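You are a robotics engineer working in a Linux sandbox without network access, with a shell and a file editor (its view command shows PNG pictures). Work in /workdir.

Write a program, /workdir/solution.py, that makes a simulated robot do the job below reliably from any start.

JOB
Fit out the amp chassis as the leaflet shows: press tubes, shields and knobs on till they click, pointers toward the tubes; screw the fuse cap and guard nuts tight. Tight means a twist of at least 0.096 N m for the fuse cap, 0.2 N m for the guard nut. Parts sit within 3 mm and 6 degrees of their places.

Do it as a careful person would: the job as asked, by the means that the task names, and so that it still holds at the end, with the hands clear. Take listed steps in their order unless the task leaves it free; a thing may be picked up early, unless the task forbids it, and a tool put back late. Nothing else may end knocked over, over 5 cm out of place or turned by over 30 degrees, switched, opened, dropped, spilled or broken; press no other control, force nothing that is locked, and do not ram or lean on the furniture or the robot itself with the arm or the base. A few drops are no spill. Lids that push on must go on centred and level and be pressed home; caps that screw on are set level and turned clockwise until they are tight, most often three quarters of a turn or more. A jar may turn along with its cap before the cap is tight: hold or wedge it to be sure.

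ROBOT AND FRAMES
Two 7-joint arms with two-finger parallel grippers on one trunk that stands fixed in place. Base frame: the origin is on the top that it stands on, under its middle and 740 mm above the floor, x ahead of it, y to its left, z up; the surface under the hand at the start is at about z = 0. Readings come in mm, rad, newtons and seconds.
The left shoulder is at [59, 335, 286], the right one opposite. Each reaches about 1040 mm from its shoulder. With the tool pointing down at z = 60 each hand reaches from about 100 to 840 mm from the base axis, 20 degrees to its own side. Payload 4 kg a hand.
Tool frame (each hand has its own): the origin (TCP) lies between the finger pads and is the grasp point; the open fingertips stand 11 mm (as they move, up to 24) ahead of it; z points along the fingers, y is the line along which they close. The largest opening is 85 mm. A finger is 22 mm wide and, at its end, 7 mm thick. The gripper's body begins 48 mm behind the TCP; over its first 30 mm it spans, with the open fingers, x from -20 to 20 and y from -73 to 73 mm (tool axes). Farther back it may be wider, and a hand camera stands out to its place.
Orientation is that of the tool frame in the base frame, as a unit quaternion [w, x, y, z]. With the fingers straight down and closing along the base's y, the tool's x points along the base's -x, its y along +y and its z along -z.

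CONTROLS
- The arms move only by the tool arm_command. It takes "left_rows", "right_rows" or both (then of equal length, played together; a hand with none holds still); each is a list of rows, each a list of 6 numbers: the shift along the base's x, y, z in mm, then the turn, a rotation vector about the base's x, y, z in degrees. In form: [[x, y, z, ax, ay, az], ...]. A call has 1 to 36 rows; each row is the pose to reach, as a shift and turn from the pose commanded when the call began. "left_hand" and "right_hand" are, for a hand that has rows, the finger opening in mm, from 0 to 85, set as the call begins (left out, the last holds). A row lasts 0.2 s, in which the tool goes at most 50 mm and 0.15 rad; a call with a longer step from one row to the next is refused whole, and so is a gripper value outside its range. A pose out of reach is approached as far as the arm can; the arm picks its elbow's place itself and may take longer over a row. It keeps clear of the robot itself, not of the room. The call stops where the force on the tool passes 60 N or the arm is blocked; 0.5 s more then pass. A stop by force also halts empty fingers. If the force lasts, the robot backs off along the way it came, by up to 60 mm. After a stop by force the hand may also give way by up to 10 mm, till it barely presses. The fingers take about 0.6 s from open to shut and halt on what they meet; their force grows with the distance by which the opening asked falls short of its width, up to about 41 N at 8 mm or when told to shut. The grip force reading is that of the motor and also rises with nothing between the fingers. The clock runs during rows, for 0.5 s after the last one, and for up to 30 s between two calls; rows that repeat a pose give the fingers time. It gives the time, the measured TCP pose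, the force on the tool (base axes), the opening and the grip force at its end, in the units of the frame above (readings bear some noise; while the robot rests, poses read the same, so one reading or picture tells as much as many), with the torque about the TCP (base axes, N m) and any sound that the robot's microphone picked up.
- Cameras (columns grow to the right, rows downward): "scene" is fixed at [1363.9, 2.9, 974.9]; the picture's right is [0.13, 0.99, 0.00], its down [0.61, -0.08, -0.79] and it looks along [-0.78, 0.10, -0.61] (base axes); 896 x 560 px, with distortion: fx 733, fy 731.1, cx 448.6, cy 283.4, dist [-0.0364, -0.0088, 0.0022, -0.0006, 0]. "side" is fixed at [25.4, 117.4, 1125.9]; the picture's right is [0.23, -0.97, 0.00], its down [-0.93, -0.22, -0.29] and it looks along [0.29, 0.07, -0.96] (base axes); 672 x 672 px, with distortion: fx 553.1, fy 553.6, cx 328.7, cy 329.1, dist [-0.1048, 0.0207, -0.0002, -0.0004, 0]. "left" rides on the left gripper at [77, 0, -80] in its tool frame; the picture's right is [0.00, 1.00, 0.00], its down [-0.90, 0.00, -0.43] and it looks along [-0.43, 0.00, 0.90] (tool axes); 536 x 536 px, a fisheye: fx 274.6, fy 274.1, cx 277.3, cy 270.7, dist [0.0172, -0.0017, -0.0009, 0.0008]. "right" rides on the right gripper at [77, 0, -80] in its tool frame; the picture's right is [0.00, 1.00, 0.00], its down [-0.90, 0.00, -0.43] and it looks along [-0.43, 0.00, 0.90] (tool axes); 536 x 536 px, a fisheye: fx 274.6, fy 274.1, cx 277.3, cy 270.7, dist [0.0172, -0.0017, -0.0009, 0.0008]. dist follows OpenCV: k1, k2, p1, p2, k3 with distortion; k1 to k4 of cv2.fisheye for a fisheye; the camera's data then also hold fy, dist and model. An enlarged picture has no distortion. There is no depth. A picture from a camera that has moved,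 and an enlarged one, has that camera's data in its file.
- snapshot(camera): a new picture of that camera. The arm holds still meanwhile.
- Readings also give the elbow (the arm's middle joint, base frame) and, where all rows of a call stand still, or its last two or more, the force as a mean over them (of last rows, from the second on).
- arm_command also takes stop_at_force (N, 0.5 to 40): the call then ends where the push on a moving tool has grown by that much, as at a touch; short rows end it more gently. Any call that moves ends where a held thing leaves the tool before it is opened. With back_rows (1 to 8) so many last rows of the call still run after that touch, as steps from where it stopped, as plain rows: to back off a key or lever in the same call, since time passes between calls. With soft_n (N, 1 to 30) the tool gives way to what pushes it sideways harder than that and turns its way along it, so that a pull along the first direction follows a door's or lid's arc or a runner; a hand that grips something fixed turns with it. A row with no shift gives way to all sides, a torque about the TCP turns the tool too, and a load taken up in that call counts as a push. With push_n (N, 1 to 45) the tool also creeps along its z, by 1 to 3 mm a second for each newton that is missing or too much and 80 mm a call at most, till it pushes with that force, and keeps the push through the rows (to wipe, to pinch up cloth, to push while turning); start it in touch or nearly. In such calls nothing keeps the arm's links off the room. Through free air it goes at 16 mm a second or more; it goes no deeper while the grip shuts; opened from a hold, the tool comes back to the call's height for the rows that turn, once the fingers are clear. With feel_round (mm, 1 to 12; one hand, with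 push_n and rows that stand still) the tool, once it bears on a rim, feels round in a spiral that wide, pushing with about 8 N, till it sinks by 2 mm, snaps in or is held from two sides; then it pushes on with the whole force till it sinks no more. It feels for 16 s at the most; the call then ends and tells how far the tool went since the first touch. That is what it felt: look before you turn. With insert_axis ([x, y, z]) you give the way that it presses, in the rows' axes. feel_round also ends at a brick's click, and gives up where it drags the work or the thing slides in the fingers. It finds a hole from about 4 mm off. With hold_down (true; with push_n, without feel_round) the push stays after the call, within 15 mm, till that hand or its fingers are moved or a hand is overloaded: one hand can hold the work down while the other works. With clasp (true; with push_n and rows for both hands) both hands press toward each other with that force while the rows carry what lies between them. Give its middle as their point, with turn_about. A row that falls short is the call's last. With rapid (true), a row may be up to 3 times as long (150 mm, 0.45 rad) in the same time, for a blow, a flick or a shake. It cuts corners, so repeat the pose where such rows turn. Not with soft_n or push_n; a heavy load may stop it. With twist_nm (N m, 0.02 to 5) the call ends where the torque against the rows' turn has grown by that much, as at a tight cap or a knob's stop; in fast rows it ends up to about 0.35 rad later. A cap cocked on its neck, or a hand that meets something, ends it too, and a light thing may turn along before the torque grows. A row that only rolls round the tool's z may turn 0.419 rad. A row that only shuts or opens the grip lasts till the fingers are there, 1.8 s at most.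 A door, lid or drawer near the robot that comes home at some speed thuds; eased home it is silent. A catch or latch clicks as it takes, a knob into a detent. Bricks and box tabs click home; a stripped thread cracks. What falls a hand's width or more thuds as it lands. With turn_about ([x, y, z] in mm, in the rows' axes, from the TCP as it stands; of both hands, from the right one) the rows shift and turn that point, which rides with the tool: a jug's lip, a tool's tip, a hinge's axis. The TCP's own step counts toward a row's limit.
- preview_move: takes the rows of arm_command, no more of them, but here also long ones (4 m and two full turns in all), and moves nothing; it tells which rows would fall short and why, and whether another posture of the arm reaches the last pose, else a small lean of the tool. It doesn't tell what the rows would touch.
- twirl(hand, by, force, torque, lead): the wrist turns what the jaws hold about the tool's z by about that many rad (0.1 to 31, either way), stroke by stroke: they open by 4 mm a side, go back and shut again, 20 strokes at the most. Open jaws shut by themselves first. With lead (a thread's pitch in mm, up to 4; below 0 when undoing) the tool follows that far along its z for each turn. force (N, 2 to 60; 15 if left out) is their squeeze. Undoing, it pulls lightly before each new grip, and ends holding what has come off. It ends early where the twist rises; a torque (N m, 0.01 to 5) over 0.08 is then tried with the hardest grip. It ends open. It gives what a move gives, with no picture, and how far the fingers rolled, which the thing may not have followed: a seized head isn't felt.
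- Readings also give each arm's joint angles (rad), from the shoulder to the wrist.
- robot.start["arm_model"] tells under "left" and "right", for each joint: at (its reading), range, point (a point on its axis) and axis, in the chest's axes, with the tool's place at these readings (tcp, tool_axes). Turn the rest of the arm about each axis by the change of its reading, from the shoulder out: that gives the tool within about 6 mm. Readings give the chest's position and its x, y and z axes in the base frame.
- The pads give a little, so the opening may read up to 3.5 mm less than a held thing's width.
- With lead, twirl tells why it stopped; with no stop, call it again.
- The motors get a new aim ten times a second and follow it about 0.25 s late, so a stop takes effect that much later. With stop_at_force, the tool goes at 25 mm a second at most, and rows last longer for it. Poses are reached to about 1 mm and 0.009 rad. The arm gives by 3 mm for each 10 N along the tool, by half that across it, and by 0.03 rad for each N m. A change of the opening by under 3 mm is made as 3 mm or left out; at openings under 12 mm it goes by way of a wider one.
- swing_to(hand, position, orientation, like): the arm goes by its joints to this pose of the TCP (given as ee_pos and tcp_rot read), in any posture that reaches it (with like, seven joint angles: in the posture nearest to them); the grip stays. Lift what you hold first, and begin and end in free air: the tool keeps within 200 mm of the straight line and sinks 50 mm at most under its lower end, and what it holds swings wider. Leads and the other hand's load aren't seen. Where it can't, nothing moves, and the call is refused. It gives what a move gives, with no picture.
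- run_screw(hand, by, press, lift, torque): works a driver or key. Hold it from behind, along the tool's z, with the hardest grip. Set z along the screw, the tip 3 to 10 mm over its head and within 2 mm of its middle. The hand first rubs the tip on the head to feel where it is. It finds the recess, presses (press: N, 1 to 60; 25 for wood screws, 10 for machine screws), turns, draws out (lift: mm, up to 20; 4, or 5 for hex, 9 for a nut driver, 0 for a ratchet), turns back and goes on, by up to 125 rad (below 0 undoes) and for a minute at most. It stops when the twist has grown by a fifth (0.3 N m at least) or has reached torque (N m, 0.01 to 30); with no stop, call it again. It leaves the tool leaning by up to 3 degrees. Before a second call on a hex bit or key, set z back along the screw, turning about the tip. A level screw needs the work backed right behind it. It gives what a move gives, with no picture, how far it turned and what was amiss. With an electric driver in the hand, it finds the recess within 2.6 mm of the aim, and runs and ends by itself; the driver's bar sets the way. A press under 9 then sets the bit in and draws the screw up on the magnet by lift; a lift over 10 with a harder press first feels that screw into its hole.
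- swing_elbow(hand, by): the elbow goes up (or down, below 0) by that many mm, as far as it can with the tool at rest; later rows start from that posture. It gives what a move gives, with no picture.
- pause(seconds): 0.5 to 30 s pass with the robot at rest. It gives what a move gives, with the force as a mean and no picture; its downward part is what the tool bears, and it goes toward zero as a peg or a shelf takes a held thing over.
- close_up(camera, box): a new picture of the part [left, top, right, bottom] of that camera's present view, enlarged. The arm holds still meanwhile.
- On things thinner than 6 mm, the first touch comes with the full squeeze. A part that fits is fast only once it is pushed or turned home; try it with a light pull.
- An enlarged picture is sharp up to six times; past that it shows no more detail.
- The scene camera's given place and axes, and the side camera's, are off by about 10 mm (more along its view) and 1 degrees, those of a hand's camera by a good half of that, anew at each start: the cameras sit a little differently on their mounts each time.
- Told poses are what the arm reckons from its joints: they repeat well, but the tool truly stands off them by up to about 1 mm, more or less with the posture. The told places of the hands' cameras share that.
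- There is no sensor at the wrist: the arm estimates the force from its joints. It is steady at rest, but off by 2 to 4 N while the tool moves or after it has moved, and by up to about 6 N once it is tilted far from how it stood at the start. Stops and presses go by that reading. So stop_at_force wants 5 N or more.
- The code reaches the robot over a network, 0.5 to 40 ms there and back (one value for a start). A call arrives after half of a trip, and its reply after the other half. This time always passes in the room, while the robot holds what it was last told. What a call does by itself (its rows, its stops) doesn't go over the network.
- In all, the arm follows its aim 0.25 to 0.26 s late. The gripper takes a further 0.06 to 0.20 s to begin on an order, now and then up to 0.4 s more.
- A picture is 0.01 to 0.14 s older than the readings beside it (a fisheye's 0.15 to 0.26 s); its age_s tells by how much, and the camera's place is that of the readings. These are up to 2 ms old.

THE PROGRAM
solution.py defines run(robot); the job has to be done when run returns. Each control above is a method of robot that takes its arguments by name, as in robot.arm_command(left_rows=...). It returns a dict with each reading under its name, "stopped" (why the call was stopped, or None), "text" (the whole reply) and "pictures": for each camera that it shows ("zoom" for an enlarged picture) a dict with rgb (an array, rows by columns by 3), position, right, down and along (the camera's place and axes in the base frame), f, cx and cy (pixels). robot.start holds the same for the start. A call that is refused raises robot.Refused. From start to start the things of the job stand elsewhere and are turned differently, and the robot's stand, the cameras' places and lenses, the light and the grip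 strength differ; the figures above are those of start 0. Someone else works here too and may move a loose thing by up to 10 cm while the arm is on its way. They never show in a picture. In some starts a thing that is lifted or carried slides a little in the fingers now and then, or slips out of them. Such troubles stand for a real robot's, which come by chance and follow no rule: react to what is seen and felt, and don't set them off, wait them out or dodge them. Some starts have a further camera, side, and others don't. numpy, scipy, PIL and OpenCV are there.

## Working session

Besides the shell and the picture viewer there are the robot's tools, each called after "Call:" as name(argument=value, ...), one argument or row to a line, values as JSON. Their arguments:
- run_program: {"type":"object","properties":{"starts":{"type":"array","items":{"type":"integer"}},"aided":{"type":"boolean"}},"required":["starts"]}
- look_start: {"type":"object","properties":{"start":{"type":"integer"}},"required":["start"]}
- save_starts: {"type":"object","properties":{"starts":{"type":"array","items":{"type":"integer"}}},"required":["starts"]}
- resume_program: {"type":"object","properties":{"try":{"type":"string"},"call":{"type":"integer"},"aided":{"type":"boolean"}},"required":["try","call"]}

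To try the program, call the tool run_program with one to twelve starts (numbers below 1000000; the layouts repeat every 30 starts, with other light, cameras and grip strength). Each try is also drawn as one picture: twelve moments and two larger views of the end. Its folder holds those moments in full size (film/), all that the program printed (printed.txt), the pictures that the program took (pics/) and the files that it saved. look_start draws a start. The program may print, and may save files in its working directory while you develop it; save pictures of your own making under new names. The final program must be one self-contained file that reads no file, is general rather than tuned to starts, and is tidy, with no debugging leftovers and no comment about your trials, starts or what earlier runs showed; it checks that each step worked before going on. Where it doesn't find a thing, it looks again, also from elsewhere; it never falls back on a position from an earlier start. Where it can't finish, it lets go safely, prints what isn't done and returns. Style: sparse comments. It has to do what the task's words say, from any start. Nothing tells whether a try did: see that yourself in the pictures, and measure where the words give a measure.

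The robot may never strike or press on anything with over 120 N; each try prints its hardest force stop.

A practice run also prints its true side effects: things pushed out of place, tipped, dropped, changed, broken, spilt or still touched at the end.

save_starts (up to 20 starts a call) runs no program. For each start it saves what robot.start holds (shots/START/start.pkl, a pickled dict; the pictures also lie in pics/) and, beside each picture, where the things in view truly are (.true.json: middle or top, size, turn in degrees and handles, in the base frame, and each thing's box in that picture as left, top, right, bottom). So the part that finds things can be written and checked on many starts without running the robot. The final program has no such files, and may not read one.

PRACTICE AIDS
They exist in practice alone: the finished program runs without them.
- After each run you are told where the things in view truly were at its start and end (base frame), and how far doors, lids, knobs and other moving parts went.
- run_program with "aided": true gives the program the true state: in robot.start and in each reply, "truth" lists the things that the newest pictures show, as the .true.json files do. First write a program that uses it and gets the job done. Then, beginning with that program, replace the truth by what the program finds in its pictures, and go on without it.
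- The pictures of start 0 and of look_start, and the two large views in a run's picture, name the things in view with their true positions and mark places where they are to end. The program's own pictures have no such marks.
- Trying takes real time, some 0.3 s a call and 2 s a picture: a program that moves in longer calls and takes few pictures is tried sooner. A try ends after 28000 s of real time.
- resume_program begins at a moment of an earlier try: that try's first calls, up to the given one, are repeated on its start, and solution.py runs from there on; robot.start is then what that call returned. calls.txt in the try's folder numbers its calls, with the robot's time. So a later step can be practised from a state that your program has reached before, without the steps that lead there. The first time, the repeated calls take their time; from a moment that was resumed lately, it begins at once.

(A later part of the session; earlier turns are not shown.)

```bash
cd /workdir; while pgrep -f train.py >/dev/null; do sleep 5; done; tail -3 train3.log; cat dev/build.py; cat dev/train.py
```

```text
34999 9761 226.0 15.1 37.8 8.4 16.3 10.6 21.8 6.9 4.7 10.0 10.8 6.5 9.4 5.4 11.2 18.3 9.9 4.5 1.7 16.7
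35499 9861 206.5 10.8 37.9 7.3 14.3 8.2 23.1 7.2 4.3 5.5 14.5 3.3 7.9 6.6 12.8 14.3 6.8 3.9 3.0 14.8
35999 9955 263.5 13.7 41.0 10.5 14.3 9.4 23.8 8.9 4.8 11.6 13.9 6.6 11.5 7.4 24.7 18.4 12.1 8.0 2.4 20.5
# build.py net q [dev|final] [extra patch files]
import sys,pickle,lzma,base64,io,textwrap; sys.path.insert(0,'/workdir/dev')
from nn import *
def quant(w,q):
    step=np.float32(w.std()/q*(.25 if w.size<3000 else 1)); step=max(step,np.float32(abs(w).max()/127)); return np.clip(np.round(w/step),-127,127),step
net,q,mode=sys.argv[1],float(sys.argv[2]),sys.argv[3]; P=pickle.load(open(net,'rb')); b=io.BytesIO()
for i in range(0,len(P),2):
    k,step=quant(P[i],q); b.write(np.r_[step,P[i+1]].astype('<f4').tobytes()); b.write(np.round(base(i,k)).astype('i1').tobytes())
blob=base64.b85encode(lzma.compress(b.getvalue(),filters=[dict(id=lzma.FILTER_LZMA2,preset=9,lc=0,lp=0,pb=0)])).decode()
src='"""Fit out the amp chassis: tubes, guard and nuts, shields, fuse and cap, knobs."""\n\n'+''.join(open(f'/workdir/dev/{p}.py').read() for p in('p1_core','p2_cam','p3_world','p5_sight','p4_arm','p6_plan','p7_job'))
src+='\n\n# The network\'s weights, packed.\nWEIGHTS = """\n'+'\n'.join(blob[i:i+128] for i in range(0,len(blob),128))+'\n"""\n'
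if mode!='final':
    for f in ['patch.py']+sys.argv[4:]: src+='\n'+open('/workdir/dev/'+f).read()
open('/workdir/solution.py','w').write(src); print(len(blob),len(src))
# usage: train.py out steps lr init|- procs quant data...
import sys; sys.path.insert(0,'/workdir/dev')
from nn import *
import pickle,time,multiprocessing as mp
cv2.setNumThreads(1)
WD=float(os.environ.get('WD',.03)); S=160; G=S//4; NC=19; TAU=2.
LAYERS='power foot rectifier preamp shield top nut cap fuse knob guard flange deck socket felt block bin leaflet core'.split(); LI={l:i for i,l in enumerate(LAYERS)}
CW=np.array([2,2,2,2.5,2,2,2.5,2.5,3,2.5,1.4,1.4,.5,2,.8,1,1,.5,2],'f4'); KN=[9,1,5,18]; FINE=np.array([l in 'foot top nut cap fuse knob socket core'.split() for l in LAYERS])*.8+.2
SPR=[s for f in sorted(glob.glob('/workdir/sprites*.pkl')) for s in pickle.load(open(f,'rb'))]; SMALL=[s for s in SPR if s['kind'] in('knob','guard nut','fuse cap','fuse')]; LARGE=[s for s in SPR if s['kind'] not in('knob','guard nut','fuse cap','fuse')]; PS=float(os.environ.get('PS',.65))
cx=np.arange(G)*4+1.5; CELL=np.stack([*np.meshgrid(cx,cx),np.ones((G,G))],0).reshape(3,-1).astype('f4')
NOISE=np.random.default_rng(0).normal(size=(S+200,S+200,3)).astype('f4')
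def sdf(h,A):
    p=h@A[:,:2].T+A[:,2]
    if (p.max(0)<-16).any() or (p.min(0)>S+16).any(): return None
    e=np.roll(p,-1,0)-p; n=e[:,::-1]*(1,-1)/(np.hypot(*e.T)[:,None]+1e-9); d=(n*p).sum(1); s=np.sign((d-n@p.mean(0)).sum())
    return ((s*np.column_stack([n,-d])).astype('f4')@CELL).max(0)
def crop(it,img,rng,aug=True):
    sp=it['spots']; u,v,mm,_,small=sp[rng.choice(len(sp),p=sp[:,3]/sp[:,3].sum())]
    if rng.random()<.17: u,v=rng.uniform(40,496,2); mm=sp[-1,2]; small=1
    fine=small and mm<.8 and rng.random()<.55; s=(.47 if fine else .85)*np.exp(np.clip(rng.normal()*.16,-.4,.4)); z=np.clip(mm/s,.2,1.75); s=mm/z
    a=rng.uniform(0,2*np.pi); R=z*np.array([[np.cos(a),-np.sin(a)],[np.sin(a),np.cos(a)]])*[1,rng.choice([1,1,-1])]
    A=np.column_stack([R,S/2+rng.uniform(-38,38,2)-R@(u,v)])
    if z<.7:
        k=min(z*1.25,1); n=int(round(536*k)); k=n/536; img=cv2.resize(img,(n,n),interpolation=cv2.INTER_AREA); B=np.column_stack([R/k,A[:,2]+R@np.full(2,.5/k-.5)])
    else: B=A
    x=cv2.warpAffine(img,B,(S,S),flags=cv2.INTER_LINEAR,borderMode=cv2.BORDER_REPLICATE).astype('f4')/255
    sd=np.full((NC,G*G),99,'f4'); ok=np.ones((NC,G*G),'f4')
    for c,h in it['polys']:
        d=sdf(h,A)
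        if d is not None: np.minimum(sd[c],d,out=sd[c])
    uv=cv2.invertAffineTransform(A)@CELL; ins=((uv>-1)&(uv<536)).all(0); free=uv[1]<it['hand'][np.clip(uv[0],0,535).astype(int)]; hold=np.zeros(G*G,bool)
    for _ in range(rng.integers(1,4) if aug and rng.random()<PS else 0):
        pool=SMALL if fine or rng.random()<.45 else LARGE; o=pool[rng.integers(len(pool))]; k=o['mm']/s*np.exp(rng.normal()*.05); a=rng.uniform(0,2*np.pi); Q=k*np.array([[np.cos(a),-np.sin(a)],[np.sin(a),np.cos(a)]])*[1,rng.choice([1,1,-1])]
        near=np.minimum(sd[:10].min(0),sd[10]+10); room=rng.uniform(.5,1.1)*(15 if pool is SMALL else 30)/s
        cells=np.nonzero((near>room)&free&ins&(abs(CELL[:2]-S/2).max(0)<S/2-12))[0]
        if not len(cells): continue
        Q=np.column_stack([Q,CELL[:2,rng.choice(cells)]+rng.uniform(-2,2,2)-Q@o['mid']]); im=cv2.imdecode(o['png'],-1).astype('f4')/255; im[...,:3]*=2*im[...,:3]
        im=cv2.warpAffine(cv2.GaussianBlur(im,(0,0),rng.uniform(.3,.75)/k),Q,(S,S)); g=np.float32(rng.uniform(1.45,2.2)); al=im[...,3]
        sh=cv2.GaussianBlur(cv2.warpAffine(al,np.float32([[1,0,rng.normal()*2.5/s],[0,1,rng.normal()*2.5/s]]),(S,S)),(0,0),rng.uniform(1.2,3.5)/s)*np.float32(rng.uniform(0,.85))
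        if rng.random()<.3: sh=np.maximum(sh,cv2.GaussianBlur(cv2.warpAffine(al,np.float32([[1,0,rng.normal()*10/s],[0,1,rng.normal()*10/s]]),(S,S)),(0,0),1)*np.float32(rng.uniform(.1,.5)))
        x=cv2.pow(cv2.pow(x,float(g))*((1-al)*(1-sh))[...,None]+im[...,:3]*np.float32(np.exp(rng.normal()*.3-.05)),float(1/g))
        for l,h in o['polys']:
            d=sdf(h,Q)
            if d is not None: np.minimum(sd[LI[l]],d,out=sd[LI[l]])
    if aug:
        if rng.random()<.3: x=cv2.GaussianBlur(x,(0,0),rng.uniform(.4,1.1))
        elif rng.random()<.15: x=x+(x-cv2.GaussianBlur(x,(0,0),1.))*rng.uniform(.3,1)
        sat=np.exp(rng.normal()*.14); M=(np.eye(3)*sat+(1-sat)/3+rng.normal(size=(3,3))*.015)*np.exp(rng.normal()*.28+rng.normal(size=(3,1))*.07)
        x=cv2.transform(x,M.astype('f4'))
        if rng.random()<.3: x*=cv2.resize(np.exp(rng.normal(size=(4,4))*.25).astype('f4'),(S,S),interpolation=cv2.INTER_CUBIC)[...,None]
        if rng.random()<.5: i,j=rng.integers(200,size=2); x+=NOISE[i:i+S,j:j+S]*np.float32(rng.uniform(0,.02))
        if rng.random()<.12:
            q=cv2.boxPoints(((*rng.uniform(20,S-20,2),),(rng.uniform(10,32),rng.uniform(40,200)),rng.uniform(0,180))); cv2.fillConvexPoly(x,q.astype('i4'),(rng.uniform(.02,.14)*vec3).tolist())
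    x=cv2.pow(np.clip(x,0,1),.5*np.exp(rng.normal()*.1*aug))*np.float32(4)-np.float32(2)
    for c,h in it['ign']:
        d=sdf(h,A)
        if d is None: continue
        if c==-1: hold|=d<0
        elif c==-2: ok[KN]*=(d>0)|(sd[:10].min(0)<8)
        else: ok[c]*=d>5
    ok*=ins; ok*=free|(sd>10)|(hold&(np.arange(NC)[:,None]<(12 if it.get('held') else 0))|hold&(np.arange(NC)[:,None]==18))
    w=ok*(.2+np.exp(-(np.minimum(abs(sd),30)/7)**2))*(CW*FINE if fine else CW).astype('f4')[:,None]
    if not ins.all(): x*=cv2.resize(cv2.dilate(ins.reshape(G,G).astype('u1'),None),(S,S),interpolation=cv2.INTER_NEAREST)[...,None]
    return x,(1/(1+np.exp(np.clip(sd/TAU,-20,20)))).T.reshape(G,G,NC),w.T.reshape(G,G,NC)
vec3=np.array([1,.9,.8])
_W={}
def pick(D,rng):
    if id(D) not in _W: _W[id(D)]=np.cumsum([it['spots'][:,3].sum()**.8 for it in D])
    w=_W[id(D)]; return np.searchsorted(w,rng.random()*w[-1])
def batch(D,rng,n,aug=True):
    out=[]
    for _ in range(n//2):
        Dk=D[rng.integers(len(D))]; it=Dk[pick(Dk,rng)]; img=cv2.imdecode(it['jpg'],1); out+=[crop(it,img,rng,aug) for _ in range(2)]
    return [np.ascontiguousarray(np.array(a,'f4')) for a in zip(*out)]
def ns(g):
    t=g.shape[0]>g.shape[1]; X=(g.T if t else g)/(np.linalg.norm(g)+1e-12)
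    for _ in range(5): A=X@X.T; X=3.4445*X+(-4.775*A+2.0315*A@A)@X
    return X.T if t else X
def quant(w,q):
    step=np.float32(w.std()/q*(.25 if w.size<3000 else 1)); return np.clip(np.round(w/step),-127,127),step
def loss(y,t,w):
    p=1/(1+np.exp(-np.clip(y,-25,25))); e=np.float32(1e-6); return p,(w*(t*np.log((t+e)/(p+e))+(1-t)*np.log((1-t+e)/(1-p+e)))).sum((0,1,2))/len(y)
def rot(g,Q): return (Q[0].T@(Q[1].T@(g@Q[2])).reshape(len(g),-1)).reshape(g.shape)
def worker(k,P,D,steps,lr,out,q):
    rng=np.random.default_rng(int(time.time())+k*7919); m=[0*p for p in P]; v=[0*p for p in P]; acc=0; na=0; t0=time.time(); gm=None; ST={}; B1=.95
    for it in range(steps):
        Q=[p if not q or p.ndim==1 else np.multiply(*quant(p,q)) for p in P]; gs=None
        for _ in range(2):
            x,t,w=batch(D,rng,4); tape=[]; y=forward(Q,x,tape)
            if it%10==0: p,l=loss(y,t,w); acc=acc+l; na+=1
            else: p=1/(1+np.exp(-np.clip(y,-25,25)))
            g=backward(Q,tape,(p-t)*w); gs=g if gs is None else [a+b for a,b in zip(gs,g)]
        gn=np.sqrt(sum(float((g*g).sum()) for g in gs)); gm=gn if gm is None else .98*gm+.02*min(gn,2*gm); c=np.float32(min(1,1.3*gm/gn)/gm)
        f=np.float32(lr*min(1,(it+1)/100,(1-it/steps)/.6+.005))
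        b2=np.float32(.995)
        for i,p in enumerate(P):
            g=sym(i,gs[i])*c
            if p.ndim==1:
                m[i]=B1*m[i]+(1-B1)*g; v[i]=b2*v[i]+(1-b2)*g*g; p-=2*f*m[i]/(np.sqrt(v[i]/(1-b2**(it+1)))+1e-9); continue
            n=p.shape[1]; cols=np.array([j for j in range(n) if j<8 or n<20 or j%4==0]); g=np.ascontiguousarray(g[:,cols]).reshape(PLAN[i//2][1]**2,-1,len(cols)); o=ST.setdefault(i,dict(C=[0,0,0],m=0*g,v=0*g))
            if 'Q' in o:
                r=rot(g,o['Q']); o['m']=np.float32(B1)*o['m']+np.float32(1-B1)*r; o['v']=b2*o['v']+(1-b2)*r*r
                u=rot(o['m']/(np.sqrt(o['v']/(1-b2**it))+np.float32(1e-5*np.sqrt(o['v'].max())+1e-12)),[q.T for q in o['Q']]).reshape(-1,len(cols))
                if 't' not in o: o['t']=TIES[i].reshape(p.shape)[:,cols].ravel(); o['n']=np.bincount(o['t'])
                u=(np.bincount(o['t'],u.ravel())/o['n']).astype('f4')[TIES[i]].reshape(p.shape)
                p-=f*(u*np.float32(3 if i==len(P)-2 else min(1,(250/len(p))**.5))+np.float32(WD)*p)
            for a in range(3): M=np.moveaxis(g,a,0).reshape(g.shape[a],-1); o['C'][a]=b2*o['C'][a]+M@M.T
            if 'Q' not in o or (it<60 and it%5==0) or (it+i)%30==0:
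                Q2=[np.ascontiguousarray(np.linalg.eigh(M.astype('f8'))[1],'f4') for M in o['C']]
                if 'Q' in o: T=[a.T@b for a,b in zip(o['Q'],Q2)]; o['m']=rot(o['m'],T); o['v']=rot(o['v'],[t*t for t in T])
                o['Q']=Q2
        if k==0 and (it%500==499 or it==steps-1):
            print(it,round(time.time()-t0),round(acc.sum()/na,1),(acc/na).round(1).tolist().__repr__() if 0 else ' '.join(f'{a:.1f}' for a in acc/na),flush=True); acc=0; na=0; pickle.dump([p.copy() for p in P],open(out,'wb'))
if __name__=='__main__':
    out,steps,lr,ini,procs,q=sys.argv[1:7]; cache={f:pickle.load(open(f,'rb')) for f in set(sys.argv[7:])}; D=[cache[f] for f in sys.argv[7:]]
    P0=init() if ini=='-' else pickle.load(open(ini,'rb')); P=[]
    for p in P0: a=np.frombuffer(mp.RawArray('f',p.size),'f4').reshape(p.shape); a[:]=p; P.append(a)
    ps=[mp.get_context('fork').Process(target=worker,args=(k,P,D,int(steps),float(lr),out,float(q))) for k in range(int(procs))]
    [p.start() for p in ps]; [p.join() for p in ps]; pickle.dump([p.copy() for p in P],open(out,'wb'))
```

```bash
cd /workdir/dev; cat rp.py sv.py fx.py patch.py scr.py lg.sh
```

```text
# offline replay of dev runs: R=Run('015_start1'); R.view(i)
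import os,sys,glob,pickle; os.environ['OPENBLAS_NUM_THREADS']='1'; sys.path.insert(0,'/workdir/dev')
for _p in ('p1_core','p2_cam','p3_world','p5_sight','p4_arm','p6_plan','p7_job'): exec(compile(open(f'/workdir/dev/{_p}.py').read(),_p,'exec'))
np.set_printoptions(precision=1,suppress=True,linewidth=170)
def use(net):
    global weights
    P=pickle.load(open('/workdir/'+net,'rb')); q=float(os.environ.get('Q',0))
    for i in range(0,len(P),2)if q else (): w=P[i]; st=max(w.std()/q*(.25 if w.size<3000 else 1),abs(w).max()/127); P[i]=np.round(w/st)*st
    W=[(P[2*i].reshape(k*k,-1,n).astype('f4'),P[2*i+1].astype('f4')) for i,(_,k,n) in enumerate(NETWORK)]
    weights=lambda:W
use(os.environ.get('NET','net2.pkl'))
class Run:
    def __init__(s,name):
        s.dir=sorted(glob.glob(f'/workdir/runs/{name}'))[0]; s.__dict__.update(pickle.load(open(s.dir+'/shots.pkl','rb')))
        s.things={k:Thing(k,T) for k,T in s.fixed.items() if k!='unseen'}
    def rgb(s,i): return cv2.imread(f'{s.dir}/im/{i}.jpg')[...,::-1]
    def view(s,i):
        z=s.shots[i]; tool=shifted(z['tool'],s.shift[z['hand']]); m=s.mount[z['hand']]
        return View(s.rgb(i),z['f'],z['c']+.5,tool,m,apply(inv(tool@m),z['target'])[2],z['w'])
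    def tagged(s,*tags): return [i for i,z in enumerate(s.shots) if z['tag'] in tags]
    def draw(s,i,things=(),col=(0,255,0),im=None,k=1):
        z=s.shots[i]; C=shifted(z['tool'],s.shift[z['hand']])@s.mount[z['hand']]
        if im is None: im=cv2.resize(s.rgb(i)[...,::-1],None,fx=k,fy=k,interpolation=cv2.INTER_CUBIC if k>=1 else cv2.INTER_AREA); cv2.putText(im,f"{i} {z['tag']}",(3,14),0,.5,(0,255,255),1)
        for t in things:
            for _,P in PIECES.get(t.kind,[]):
                X=apply(inv(C)@t.pose,P); X=X[X[:,2]>20]
                if len(X)>2: cv2.polylines(im,[cv2.convexHull(np.int32(((X[:,:2]/X[:,2:]*z['f']+z['c']+.5)*k-.5).clip(-9e3,9e3)*16))],True,col,1,cv2.LINE_AA,4)
        return im
def grid(ims,n=4,path='/workdir/view/a.png'):
    ims=list(ims); ims+=[ims[0]*0]*(-len(ims)%n); cv2.imwrite(path,np.vstack([np.hstack(ims[i:i+n]) for i in range(0,len(ims),n)]))
# survey replay against truth: sv.py run globs  (env NET, Q)
exec(open('/workdir/dev/fx.py').read().split("if __name__")[0])
NAME={'power tube':'power tube','rectifier tube':'rectifier','preamp tube':'preamp tube','tube shield':'shield','guard nut':'guard nut','fuse cap':'fuse cap','fuse':'fuse','pointer knob':'knob','tube guard':'guard'}
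def cen(p): return apply(p.pose,(3*(p.kind=='knob'),0,p.high[2]/2))
class C: take_in=Cell.take_in; done=[]
def world(R): c=C(); c.fixed=dict(R.things); c.loose=[]; return c
if __name__=='__main__':
  for R in runs(sys.argv[1:]):
    I=R.tagged('sweep')[:20]; V=[R.view(i) for i in I]; c=world(R); c.take_in(V); T=[t for t in R.shots[I[-1]]['truth'] if t['name'] in NAME]; o=[]; L=list(c.loose)
    for t in T:
        k=NAME[t['name']]; p=min((p for p in L if p.kind==k and norm(cen(p)-t['centre'])<20),key=lambda p:norm(cen(p)-t['centre']),default=None)
        if p: L.remove(p); e=norm(cen(p)-t['centre']); dt=angle(p.axis,UP)-t['tilt']
        o.append(f"{k[:3] if k[:4]!='guar' and k!='fuse cap' else k[-3:]}"+(f"{p.sureness*100:.0f}"+(f"(e{e:.0f} dt{dt:.0f})" if e>4 or abs(dt)>6 else '') if p else '-MISS'))
    print(R.dir[14:],*o,'| rest',*[f"{p.kind}{p.sureness*100:.0f}" for p in L],flush=True)
# fixtures on saved surveys: fx.py [run globs]
exec(open('/workdir/dev/rp.py').read())
SC=pickle.load(open('/workdir/dev/scenes.pkl','rb')); RUNS=sorted(SC,key=lambda d:int(d.split('start')[1])%30)
def ref(R):
    S0=SC[RUNS[int(R.dir.split('start')[1])%30]]; off=R.fixed['chassis'][:3,3]-S0[0]['pose'][:3,3]
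    return {t['kind']:shifted(t['pose'],off*(1,1,0)) for t in S0 if t['kind'] not in PARTS}
def runs(pats=('015*','017*','020*')):
    for d in sorted(sum((glob.glob(f'/workdir/runs/{p}/shots.pkl') for p in pats),[])): yield Run(d.split('/')[3])
def err(k,T,T0):
    e=wrap(yaw_of(T)-yaw_of(T0)); return f"{norm(T[:2,3]-T0[:2,3]):3.0f}/{e if k=='tube tray' else (e+90)%180-90:4.0f}"
if __name__=='__main__':
  for R in runs(*[sys.argv[1:]]*(len(sys.argv)>1)):
    V=[R.view(i) for i in R.tagged('sweep')[:20]]; F=ref(R); o=[]; K=[R.things['chassis']]
    for k in FIXTURES:
        f=find_flat(k,V,0,K); K+=[f]*bool(f)
        o.append(f"{k[:5]} "+(f"{err(k,fit(f,V,FLAT,reaches=(20,12,8,5,4)).pose,F[k])} s{f.sureness:.2f}" if f else 'none'))
    print(R.dir[14:].ljust(13),*o,sep=' | ',flush=True)
import os,pickle,time,builtins,traceback,sys
np.set_printoptions(precision=1,suppress=True,linewidth=200)
_NAME={'power tube':'power tube','rectifier tube':'rectifier','preamp tube':'preamp tube','tube shield':'shield','guard nut':'guard nut','fuse cap':'fuse cap','fuse':'fuse','pointer knob':'knob','tube guard':'guard'}
class D: cell=None; shots=[]; n=0; truth=[]; f=None; extra=True; cpu=0; last=None
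def log(*a):
    if D.f is None: D.f=open('log.txt','w'); os.makedirs('im',exist_ok=True)
    builtins.print(f"{D.n} {D.cell.now['t']:.0f}" if D.cell else '',*a,file=D.f,flush=True)
def print(*a):
    log('!!',*a)
    if str(a[0]).startswith(('Not','All')): builtins.print(*a,D.cell.now['t'])
def versus(kind,T):
    c=apply(T,(3*(kind=='knob'),0,Thing(kind,T).high[2]/2)); L=[t for t in D.truth if _NAME.get(t['name'])==kind]; own=f'{c} t{angle(T[:3,2],UP):.1f}'
    if not L: return own
    t=min(L,key=lambda t:norm(c-t['centre'])); d=c-t['centre']
    if kind=='knob' and norm(d)>20: return own
    return own+f" err{d} dt{angle(T[:3,2],UP)-t['tilt']:.1f}"+(f" dyaw{(yaw_of(T)-t['yaw'])%180-90:.1f}" if kind in('knob','guard') else '')
_call=Cell.call
def call(s,name,**k):
    D.cell=s; cpu=time.process_time()-D.cpu
    try: r=_call(s,name,**k)
    except Trouble as e: log('REFUSED',name,e,np.array(k.get('like',0))); raise
    D.n+=1; D.truth=r.get('truth',D.truth); D.last=r; h=k.get('hand') or ('left' if 'left_rows' in k else 'right' if 'right_rows' in k else None)
    if h:
        arm=s.arms[HANDS.index(h)]; who=[f.name for f in traceback.extract_stack()[-14:-1] if f.name not in('call','through','line','swing','reach','travel','w','<genexpr>')][-2:]
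        note=[l[:150] for l in r['text'].split('\n') if l.startswith(('heard','stopped','fingers','felt','feel','note','since'))]
        if who[-1:]==['roll'] or who[:1]==['screw']: note.append(str([(t['centre'][2],t['yaw']) for t in D.truth if t['name'] in('guard nut','fuse cap') and norm(np.array(t['centre'])-arm.pose[:3,3])<40]))
        log('  ',name[:5],h[0],*who,arm.pose[:3,3],'d',arm.pose[:3,3]-(np.array(k['position'])+arm.bias if 'position' in k else arm.aim[:3,3]+k[h+'_rows'][-1][:3]),'F',arm.read('force'),f"Mz{arm.read('ft_torque')[2]:.2f} w{arm.width}",*note,'| '+versus(arm.held.kind,arm.load) if arm.held else '',f'cpu{cpu:.0f}' if cpu>3 else '')
        if k.get('feel_round') or name=='twirl': log('TEXT',[l for l in r['text'].split('\n') if not l.startswith(('left_','right_','t:','chest'))])
    D.cpu=time.process_time()
    return r
Cell.call=call
def keep(z,**k):
    c=D.cell; cv2.imwrite(f'im/{len(D.shots)}.jpg',z['rgb'][...,::-1],[cv2.IMWRITE_JPEG_QUALITY,96,cv2.IMWRITE_JPEG_SAMPLING_FACTOR,cv2.IMWRITE_JPEG_SAMPLING_FACTOR_444])
    D.shots.append(dict(k,f=z['f'],c=vec(z['cx'],z['cy'])-.5,call=D.n,t=c.now['t'],truth=D.truth,loose=[(p.kind,p.pose,getattr(p,'sureness',0)) for p in c.loose],done=list(c.done),held=[(a.held.kind,a.load,a.name) for a in c.arms if a.held],arms=[(a.pose,a.width,a.q) for a in c.arms]))
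    if len(D.shots)%10==0: dump()
def dump():
    c=D.cell; pickle.dump(dict(shots=D.shots,fixed={k:t.pose for k,t in c.fixed.items()},mount={a.name:a.mount for a in c.arms},shift={a.name:a.shift for a in c.arms}),open('shots.pkl','wb'))
_picture=Arm.picture
def picture(s,target,half=135):
    v=_picture(s,target,half); tag=[f.name for f in traceback.extract_stack()[-6:-1] if f.name not in('look','w','picture')][-1]
    keep(D.last['pictures']['zoom'],hand=s.name,tool=shifted(v.tool,-s.shift),w=s.width,tag=tag,target=np.array(target)); log('   pic',len(D.shots)-1,tag)
    return v
Arm.picture=picture
def scene(target,tag,half=70):
    S=D.cell.robot.start['pictures']['scene']; R=np.column_stack([S['right'],S['down'],S['along']]); X=(target+20*UP-S['position'])@R; u,v=(X[:2]/X[2]*S['f']+(S['cx'],S['cy'])).astype(int).tolist()
    z=D.cell.call('close_up',camera='scene',box=[u-half,v-half,u+half,v+half])['pictures']['zoom']
    keep(z,hand='scene',tool=frame(z['position'],Rotation.from_matrix(np.column_stack([z['right'],z['down'],z['along']])).as_matrix()),w=85,tag=tag,target=np.array(target))
def wrapped(owner,name,before=None,after=None):
    f=owner[name] if isinstance(owner,dict) else getattr(owner,name)
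    def w(*a,**k):
        if before: before(*a,**k)
        r=f(*a,**k)
        if after: after(r,*a,**k)
        return r
    owner.__setitem__(name,w) if isinstance(owner,dict) else setattr(owner,name,w)
G=globals()
wrapped(G,'install',lambda c,k,p:log('== install',k,p))
wrapped(G,'relocate',lambda c,p,*g:log('== relocate',p.kind),lambda r,*a:log('== relocated',r))
wrapped(G,'best_push',None,lambda r,a,p,*t:log('== push',p.kind,r and (r[0].name,r[2][:3,3],r[3],r[4])))
wrapped(G,'pick',lambda c,p:log(f'== pick {p.arm.name} slant{p.grasp.hold.slant} w{p.grasp.hold.width} open{p.grasp.opening} tilt{tilt(p.grasp.tool):.0f} cost{p.cost:.1f} hold',p.grasp.hold.pose[:3,3]))
wrapped(G,'screw',lambda c,p,*h:log('== screw',p.kind))
wrapped(G,'press_on_top',lambda c,p,h:log('== top',p.kind))
wrapped(Cell,'closer',None,lambda r,c,p:log('== closer',p.kind,p.middle,'->',r and f'{versus(r.kind,r.pose)} s{r.sureness:.2f}'))
wrapped(Cell,'survey',None,lambda r,c:log('== survey',c.chassis.pose[:2,3],yaw_of(c.chassis.pose),[a.shift for a in c.arms],*[f'\n     {p.kind} {versus(p.kind,p.pose)} s{p.sureness:.2f}' for p in c.loose]))
wrapped(G,'bring',None,lambda r,a,g:D.extra and a.picture(a.load[:3,3],150))
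_let_go=let_go
def let_go(arm,opening=None):
    part=arm.held; _let_go(arm,opening)
    if part and D.extra: arm.picture(part.middle,150)
wrapped(Cell,'check_seat',lambda c,h:log('== check',c.chassis.pose[:2,3]),lambda r,c,h:log('== checked',c.chassis.pose[:2,3]))
_carry=carry_out
def carry_out(c,step): return c.now['t']<4200 and _carry(c,step)
PATIENCE=1000
_run=run
def run(robot):
    try: _run(robot)
    except Exception: log(traceback.format_exc()); builtins.print(traceback.format_exc()[-600:])
    finally:
        if D.cell: dump()
        for t in D.truth: log('END',t['name'],t['centre'],t['tilt'],t['yaw'])
import sys,re,glob
for f in sorted(glob.glob(f'/workdir/runs/{sys.argv[1]}*/log.txt')):
    L=open(f).read().split('\n')
    for i,l in enumerate(L):
        if '== screw' not in l: continue
        out=[]; prev=None; first=None
        for m in L[i+1:]:
            if '==' in m or '!!' in m: break
            g=re.search(r'(screw roll|screw grip).*Mz(-?[\d.]+) w([\d.]+).*\[(.*)\] *$',m)
            if not g: continue
            if g[1]=='screw roll': prev=g
            elif prev: out.append(f"{float(prev[2])*100:.0f}/{float(g[2])*100:.0f}"); last=g[4]; first=first or g[4]; out[-1]+='*'*(len(out)>1 and last==before); before=last
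        print(f.split('/')[-2][4:],l.split()[0],l.split()[-1],len(out),first and first[1:3],first and last[1:3],' '.join(out[:3]),'..',' '.join(out[-9:]),m[-22:] if '!!' in m else '')
#!/bin/bash
# lg.sh run [from to]: events only, or calls in a range
f=$(ls -d /workdir/runs/$1*/ | head -1)log.txt
if [ -z "$2" ]; then grep -E "==|!!|Error|REFUSED" $f | cut -c1-${W:-130}; else awk -v a=$2 -v b=$3 '$1>=a && $1<=b' $f | grep -v "  pic" | sed -E 's/stopped in row ([0-9]+) \((left|right) hand\): (.{28})[^|]*/STOP\1 \3 /; s/ +/ /g; s/through //; s/arm_c //' | cut -c1-${W:-200}; fi
```

```bash
cd /workdir/dev; (time NET=net3.pkl python3 sv.py '021*') 2>&1 | cut -c1-260 > /tmp/sv_a.txt & (time NET=net3.pkl Q=12 python3 sv.py '021*') 2>&1 | cut -c1-260 > /tmp/sv_b.txt; wait; cat /tmp/sv_a.txt /tmp/sv_b.txt; python3 scr.py 021
```

```text
021_start11 ard42 fus36 rec54 pow51 pow41 nut66 nut66 pre42(e4 dt-1) pre37 pre41 shi49 shi54(e5 dt1) shi48 cap67 kno44 | rest knob51 knob42
021_start12 ard47 fus31 rec50 pow47 pow54 nut68 nut66 pre62 pre51 pre48 shi53 shi57 shi48 cap46 kno47 | rest knob51 knob50
021_start13 ard38 fus33 rec67 pow49 pow65 nut67 nut68 pre62 pre56 pre57 shi64 shi54 shi56 cap64 kno46 | rest knob45 knob43
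021_start14 ard35 fus40 rec64 pow45 pow47 nut62 nut60(e2 dt-13) pre57 pre58 pre42 shi61 shi55 shi52 cap61 kno41 | rest knob50 knob42
021_start15 ard28 fus30 rec61 pow46 pow63 nut58 nut61 pre56 pre47 pre47 shi57(e4 dt-2) shi58 shi57 cap58 kno40 | rest knob39 knob36
021_start16 ard51 fus22 rec58 pow43 pow57 nut61 nut67 pre52 pre48 pre44 shi50 shi52 shi56 cap66 kno47 | rest knob41 knob38
021_start17 ard44 fus28 rec50 pow50 pow55 nut69 nut32(e1 dt10) pre56 pre54 pre55 shi49 shi52 shi57 cap60 kno48 | rest knob49 knob46
021_start18 ard46 fus33 rec63 pow51 pow53 nut65 nut66 pre46 pre52 pre45 shi54 shi45 shi47 cap69 kno19(e4 dt1) | rest knob40 knob39

real	1m45.685s
user	1m42.843s
sys	0m1.394s
021_start11 ard42 fus35 rec52 pow53 pow42 nut63 nut63 pre41(e5 dt-1) pre36 pre40 shi46 shi49 shi44 cap64 kno42 | rest knob50 knob42
021_start12 ard46 fus31 rec48 pow46 pow51 nut65 nut64 pre58 pre53 pre47 shi49 shi53 shi45 cap44 kno46 | rest knob51 knob48
021_start13 ard37 fus33 rec67 pow49 pow64 nut64 nut66 pre60 pre52 pre56 shi61 shi51 shi53 cap63 kno44 | rest knob44 knob40
021_start14 ard34 fus38 rec63 pow44 pow45 nut60 nut59(e2 dt-13) pre54 pre58 pre42 shi58 shi51 shi50 cap59 kno40 | rest knob50 knob42
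021_start15 ard28 fus29 rec61 pow44 pow65 nut58 nut59 pre54 pre47 pre46 shi52(e4 dt-1) shi55 shi56 cap56 kno39(e4 dt9) | rest knob36 knob34
021_start16 ard51 fus27 rec58 pow44 pow59 nut61 nut65 pre51 pre46 pre42 shi44 shi48 shi58 cap65 kno45 | rest knob39 knob38
021_start17 ard44 fus28 rec50 pow50 pow57 nut66 nut29 pre56 pre54 pre55 shi44 shi39 shi55 cap59 kno46 | rest knob48 knob44
021_start18 ard47 fus34 rec64 pow48 pow51 nut64 nut64 pre49 pre51 pre44 shi53 shi41 shi45 cap68 kno18 | rest knob40 knob39

real	1m51.431s
user	1m48.216s
sys	0m1.251s
start11 231 nut 3 64 63 10/-8 30/10 33/2 .. 10/-8 30/10 33/2 
start11 336 nut 5 64 63 0/-1 25/11 52/11 .. 0/-1 25/11 52/11 61/24 43/12 
start12 363 nut 5 64 63 13/11 16/0 40/3 .. 13/11 16/0 40/3 44/-1 48/-1 
start12 472 nut 5 64 63 -6/-7 0/-14 23/-14 .. -6/-7 0/-14 23/-14 35/-8 24/-18 
start17 260 nut 8 64 63 9/2 25/4 29/-1 .. 9/2 25/4 29/-1 25/14 23/8 28/-6 25/5 43/-1 
start17 404 nut 6 64 63 18/14 18/5 34/9 .. 18/14 18/5 34/9 22/6 46/21 30/1 
start17 825 cap 6 80 80 14/14 14/0 -8/0 .. 14/14 14/0 -8/0 29/-6 39/0* 29/3* 
```

```bash
cd /workdir; ls runs/021_start11 runs/021_start17; tail -30 runs/021_start17/printed.txt | cut -c1-300; grep -n "screw" runs/021_start11/log.txt | sed -n 1,400p | grep -E "roll|grip" | awk 'NR>=22 && NR<=42' | cut -c1-200
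```

```text
runs/021_start11:
calls.txt
film
film.png
im
log.txt
pics
printed.txt
shots.pkl
solution.py

runs/021_start17:
calls.txt
film
film.png
im
log.txt
pics
printed.txt
shots.pkl
solution.py
All parts are fitted. 2434.2
290:256 534    arm_c r screw roll [394.   96.   86.8] d [-0.7  0.3 -0.3] F [0.  2.7 1.5] Mz0.02 w24.5 [(68.0, 137.0)]  
291:257 537    arm_c r screw roll [395.   95.6  87.2] d [ 0.3 -0.1  0.1] F [-1.   1.   1.2] Mz0.10 w34.3 [(68.0, 137.0)]  
292:258 540    arm_c r screw roll [393.9  95.5  86.9] d [-0.8 -0.2 -0.2] F [-1.4 -0.4  0.3] Mz0.11 w24.8 [(67.0, 76.0)]  
293:259 543    arm_c r screw roll [395.1  95.4  86.9] d [ 0.4 -0.3 -0.2] F [0.6 1.2 1.3] Mz0.01 w34.3 [(67.0, 76.0)]  
294:260 546    arm_c r screw roll [393.9  95.3  86.6] d [-0.8 -0.4 -0.5] F [-1.4 -1.   1.5] Mz0.05 w24.8 [(67.0, 16.0)]  
295:261 549    arm_c r screw roll [395.2  95.7  87.3] d [0.5 0.  0.2] F [0.2 1.2 1. ] Mz0.10 w33.7 [(67.0, 16.0)]  
296:262 552    arm_c r screw roll [393.8  95.8  86.9] d [-0.9  0.1 -0.2] F [-1.7  2.4  1. ] Mz0.11 w24.8 [(67.0, -44.0)]  
297:263 555    arm_c r screw roll [394.9  95.4  86.6] d [ 0.2 -0.3 -0.5] F [ 1.5  1.7 -0.1] Mz0.11 w34.3 [(67.0, -44.0)]  
298:264 558    arm_c r screw roll [393.7  95.3  87.4] d [-1.  -0.4  0.3] F [-1.7 -1.8 -0.1] Mz-0.01 w24.8 [(67.0, -104.0)]  
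299:265 561    arm_c r screw roll [394.9  95.4  87. ] d [ 0.2 -0.3 -0.1] F [-0.2  1.2  0.1] Mz0.08 w34.3 [(67.0, -104.0)]  
300:266 564    arm_c r screw roll [393.6  95.2  86.8] d [-1.1 -0.5 -0.3] F [-0.9 -1.   1.4] Mz0.15 w24.8 [(67.0, -165.0)]  
301:267 567    arm_c r screw roll [394.6  95.8  87. ] d [-0.1  0.1 -0.1] F [ 0.5  0.4 -0.1] Mz0.05 w33.7 [(67.0, -165.0)]  
302:268 570    arm_c r screw roll [393.8  95.7  86.8] d [-0.9  0.  -0.3] F [-2.2 -2.3  0.2] Mz0.12 w24.8 [(67.0, 135.0)]  
303:269 573    arm_c r screw roll [394.6  95.8  87. ] d [-0.1  0.1 -0.1] F [0.6 1.6 1.5] Mz0.11 w34.3 [(67.0, 135.0)]  
304:270 576    arm_c r screw roll [393.9  95.6  87.1] d [-0.8 -0.1 -0. ] F [-2.4  0.2  2.7] Mz0.14 w24.8 [(66.0, 75.0)]  
305:271 579    arm_c r screw roll [395.2  95.5  87.5] d [ 0.5 -0.2  0.4] F [0.8 0.6 1.5] Mz0.09 w34.3 [(66.0, 75.0)]  
306:272 582    arm_c r screw roll [393.9  95.5  87.3] d [-0.8 -0.2  0.2] F [-1.7 -0.3  1.6] Mz0.21 w24.8 [(66.0, 15.0)]  
307:273 585    arm_c r screw roll [395.1  95.7  87.1] d [ 0.4  0.  -0. ] F [0.4 0.4 0.2] Mz0.13 w33.7 [(66.0, 15.0)]  
308:274 588    arm_c r screw roll [393.5  95.6  86.9] d [-1.2 -0.1 -0.2] F [-1.5 -1.1  1.8] Mz-0.06 w24.8 [(66.0, -45.0)]  
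309:275 591    arm_c r screw roll [395.2  95.6  87.1] d [ 0.5 -0.1 -0. ] F [ 0.6 -0.2 -0.3] Mz0.11 w34.3 [(66.0, -45.0)]  
310:276 594    arm_c r screw roll [394.3  96.1  87. ] d [-0.4  0.4 -0.1] F [-1.6  2.5  2.3] Mz0.29 w24.8 [(66.0, -105.0)]  
```

```bash
cd /workdir; for s in 11 12 17; do echo start $s; awk '/== screw/{f=1} /== install/{if(f){print "---"}; f=0} f' runs/021_start$s/log.txt | grep -E "screw (roll|grip)|---" | sed -E 's/.*screw (roll|grip).*Mz(-?[0-9.]+) w([0-9.]+).*\[(.*)\].*/\1 \2 \3 \4/' | awk '{a[NR]=$0} /---/{for(i=NR-14;i<=NR;i++) printf "%s | ", a[i]; print ""}'; done; grep END runs/021_start17/log.txt
```

```text
start 11
roll 0.12 24.8 (64.0, -46.0) | roll -0.03 34.3 (64.0, -46.0) | roll 0.12 24.8 (64.0, -106.0) | roll 0.12 34.3 (64.0, -106.0) | roll 0.08 24.8 (64.0, -166.0) | roll -0.06 33.7 (64.0, -166.0) | roll 0.10 24.8 (64.0, 134.0) | grip -0.08 34.3 (64.0, 134.0) | roll 0.07 34.3 (64.0, 134.0) | roll 0.30 24.8 (64.0, 75.0) | grip 0.10 34.3 (64.0, 75.0) | roll 0.15 34.3 (64.0, 75.0) | roll 0.33 24.8 (63.0, 65.0) | grip 0.02 34.3 (63.0, 65.0) | --- | 
roll 0.00 24.8 (64.0, 126.0) | grip -0.01 34.3 (64.0, 126.0) | roll 0.04 34.3 (64.0, 126.0) | roll 0.25 24.8 (64.0, 68.0) | grip 0.11 34.3 (63.0, 68.0) | roll 0.20 34.3 (63.0, 68.0) | roll 0.52 24.8 (63.0, 56.0) | grip 0.11 33.7 (63.0, 56.0) | roll 0.20 33.7 (63.0, 56.0) | roll 0.61 24.8 (63.0, 54.0) | grip 0.24 34.3 (63.0, 54.0) | roll 0.09 34.3 (63.0, 54.0) | roll 0.43 24.5 (63.0, 52.0) | grip 0.12 34.3 (63.0, 52.0) | --- | 
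start 12
roll 0.13 24.8 (64.0, 84.0) | grip 0.11 34.4 (64.0, 85.0) | roll -0.15 34.4 (64.0, 85.0) | roll 0.16 24.5 (64.0, 27.0) | grip 0.00 34.4 (64.0, 27.0) | roll -0.08 34.4 (64.0, 28.0) | roll 0.40 24.8 (64.0, -5.0) | grip 0.03 34.4 (64.0, -5.0) | roll -0.03 34.4 (63.0, -5.0) | roll 0.44 24.8 (64.0, -7.0) | grip -0.01 34.4 (64.0, -7.0) | roll -0.12 34.4 (63.0, -7.0) | roll 0.48 24.5 (63.0, -38.0) | grip -0.01 34.4 (63.0, -39.0) | --- | 
roll -0.06 24.8 (64.0, -92.0) | grip -0.07 34.4 (64.0, -92.0) | roll -0.16 34.4 (64.0, -92.0) | roll 0.00 24.5 (64.0, -152.0) | grip -0.14 34.4 (64.0, -152.0) | roll -0.05 34.4 (64.0, -152.0) | roll 0.23 24.8 (63.0, -168.0) | grip -0.14 34.4 (63.0, -168.0) | roll -0.04 34.4 (63.0, -168.0) | roll 0.35 24.8 (63.0, -170.0) | grip -0.08 34.4 (63.0, -170.0) | roll -0.17 34.4 (63.0, -170.0) | roll 0.24 24.8 (63.0, -172.0) | grip -0.18 34.4 (63.0, -172.0) | --- | 
start 17
roll 0.25 24.8 (63.0, 40.0) | grip 0.14 34.4 (63.0, 40.0) | roll -0.02 34.4 (63.0, 40.0) | roll 0.23 24.8 (63.0, 37.0) | grip 0.08 34.4 (63.0, 37.0) | roll 0.13 34.4 (63.0, 37.0) | roll 0.28 24.8 (63.0, 35.0) | grip -0.06 34.4 (63.0, 35.0) | roll 0.13 34.4 (63.0, 35.0) | roll 0.25 24.8 (63.0, 33.0) | grip 0.05 34.4 (63.0, 33.0) | roll -0.09 34.4 (63.0, 33.0) | roll 0.43 24.8 (63.0, 29.0) | grip -0.01 34.4 (63.0, 29.0) | --- | 
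roll 0.18 24.4 (64.0, 132.0) | grip 0.05 34.4 (64.0, 132.0) | roll 0.05 34.4 (64.0, 132.0) | roll 0.34 24.8 (63.0, 117.0) | grip 0.09 34.4 (63.0, 117.0) | roll 0.08 34.4 (63.0, 117.0) | roll 0.22 24.8 (63.0, 115.0) | grip 0.06 34.4 (63.0, 115.0) | roll 0.05 34.4 (63.0, 115.0) | roll 0.46 24.8 (63.0, 113.0) | grip 0.21 34.4 (63.0, 113.0) | roll -0.08 34.4 (63.0, 113.0) | roll 0.30 24.4 (63.0, 112.0) | grip 0.01 34.4 (63.0, 112.0) | --- | 
roll 0.14 24.4 (80.0, 19.0) | grip 0.00 33.2 (80.0, 19.0) | roll 0.11 33.2 (80.0, 19.0) | roll -0.08 24.0 (80.0, -41.0) | grip 0.00 32.8 (80.0, -41.0) | roll -0.07 32.8 (80.0, -41.0) | roll 0.29 24.4 (80.0, -75.0) | grip -0.06 33.2 (80.0, -75.0) | roll 0.06 33.2 (80.0, -75.0) | roll 0.39 24.4 (80.0, -75.0) | grip 0.00 33.2 (80.0, -75.0) | roll 0.10 33.2 (80.0, -75.0) | roll 0.29 24.4 (80.0, -75.0) | grip 0.03 33.2 (80.0, -75.0) | --- | 
1011 2434 END amp chassis [345.0, -80.0, 66.0] 0 -95.0
1011 2434 END tube guard [408.0, -24.0, 112.0] 0 85.0
1011 2434 END fuse [259.0, -232.0, 70.0] 0 -64.0
1011 2434 END rectifier tube [404.0, -75.0, 107.0] 0 -109.0
1011 2434 END power tube [414.0, 28.0, 102.0] 0 3.0
1011 2434 END power tube [409.0, -24.0, 102.0] 0 -109.0
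1011 2434 END guard nut [420.0, 98.0, 63.0] 0 30.0
1011 2434 END guard nut [398.0, -145.0, 63.0] 0 112.0
1011 2434 END preamp tube [339.0, 26.0, 85.0] 0 -170.0
1011 2434 END preamp tube [345.0, 86.0, 85.0] 0 138.0
1011 2434 END preamp tube [334.0, -34.0, 85.0] 0 -109.0
1011 2434 END tube shield [339.0, 26.0, 86.0] 0 168.0
1011 2434 END tube shield [345.0, 86.0, 86.0] 0 78.0
1011 2434 END tube shield [334.0, -34.0, 86.0] 0 -160.0
1011 2434 END fuse cap [259.0, -233.0, 80.0] 0 -75.0
1011 2434 END pointer knob [269.0, -88.0, 69.0] 0 -95.0
```

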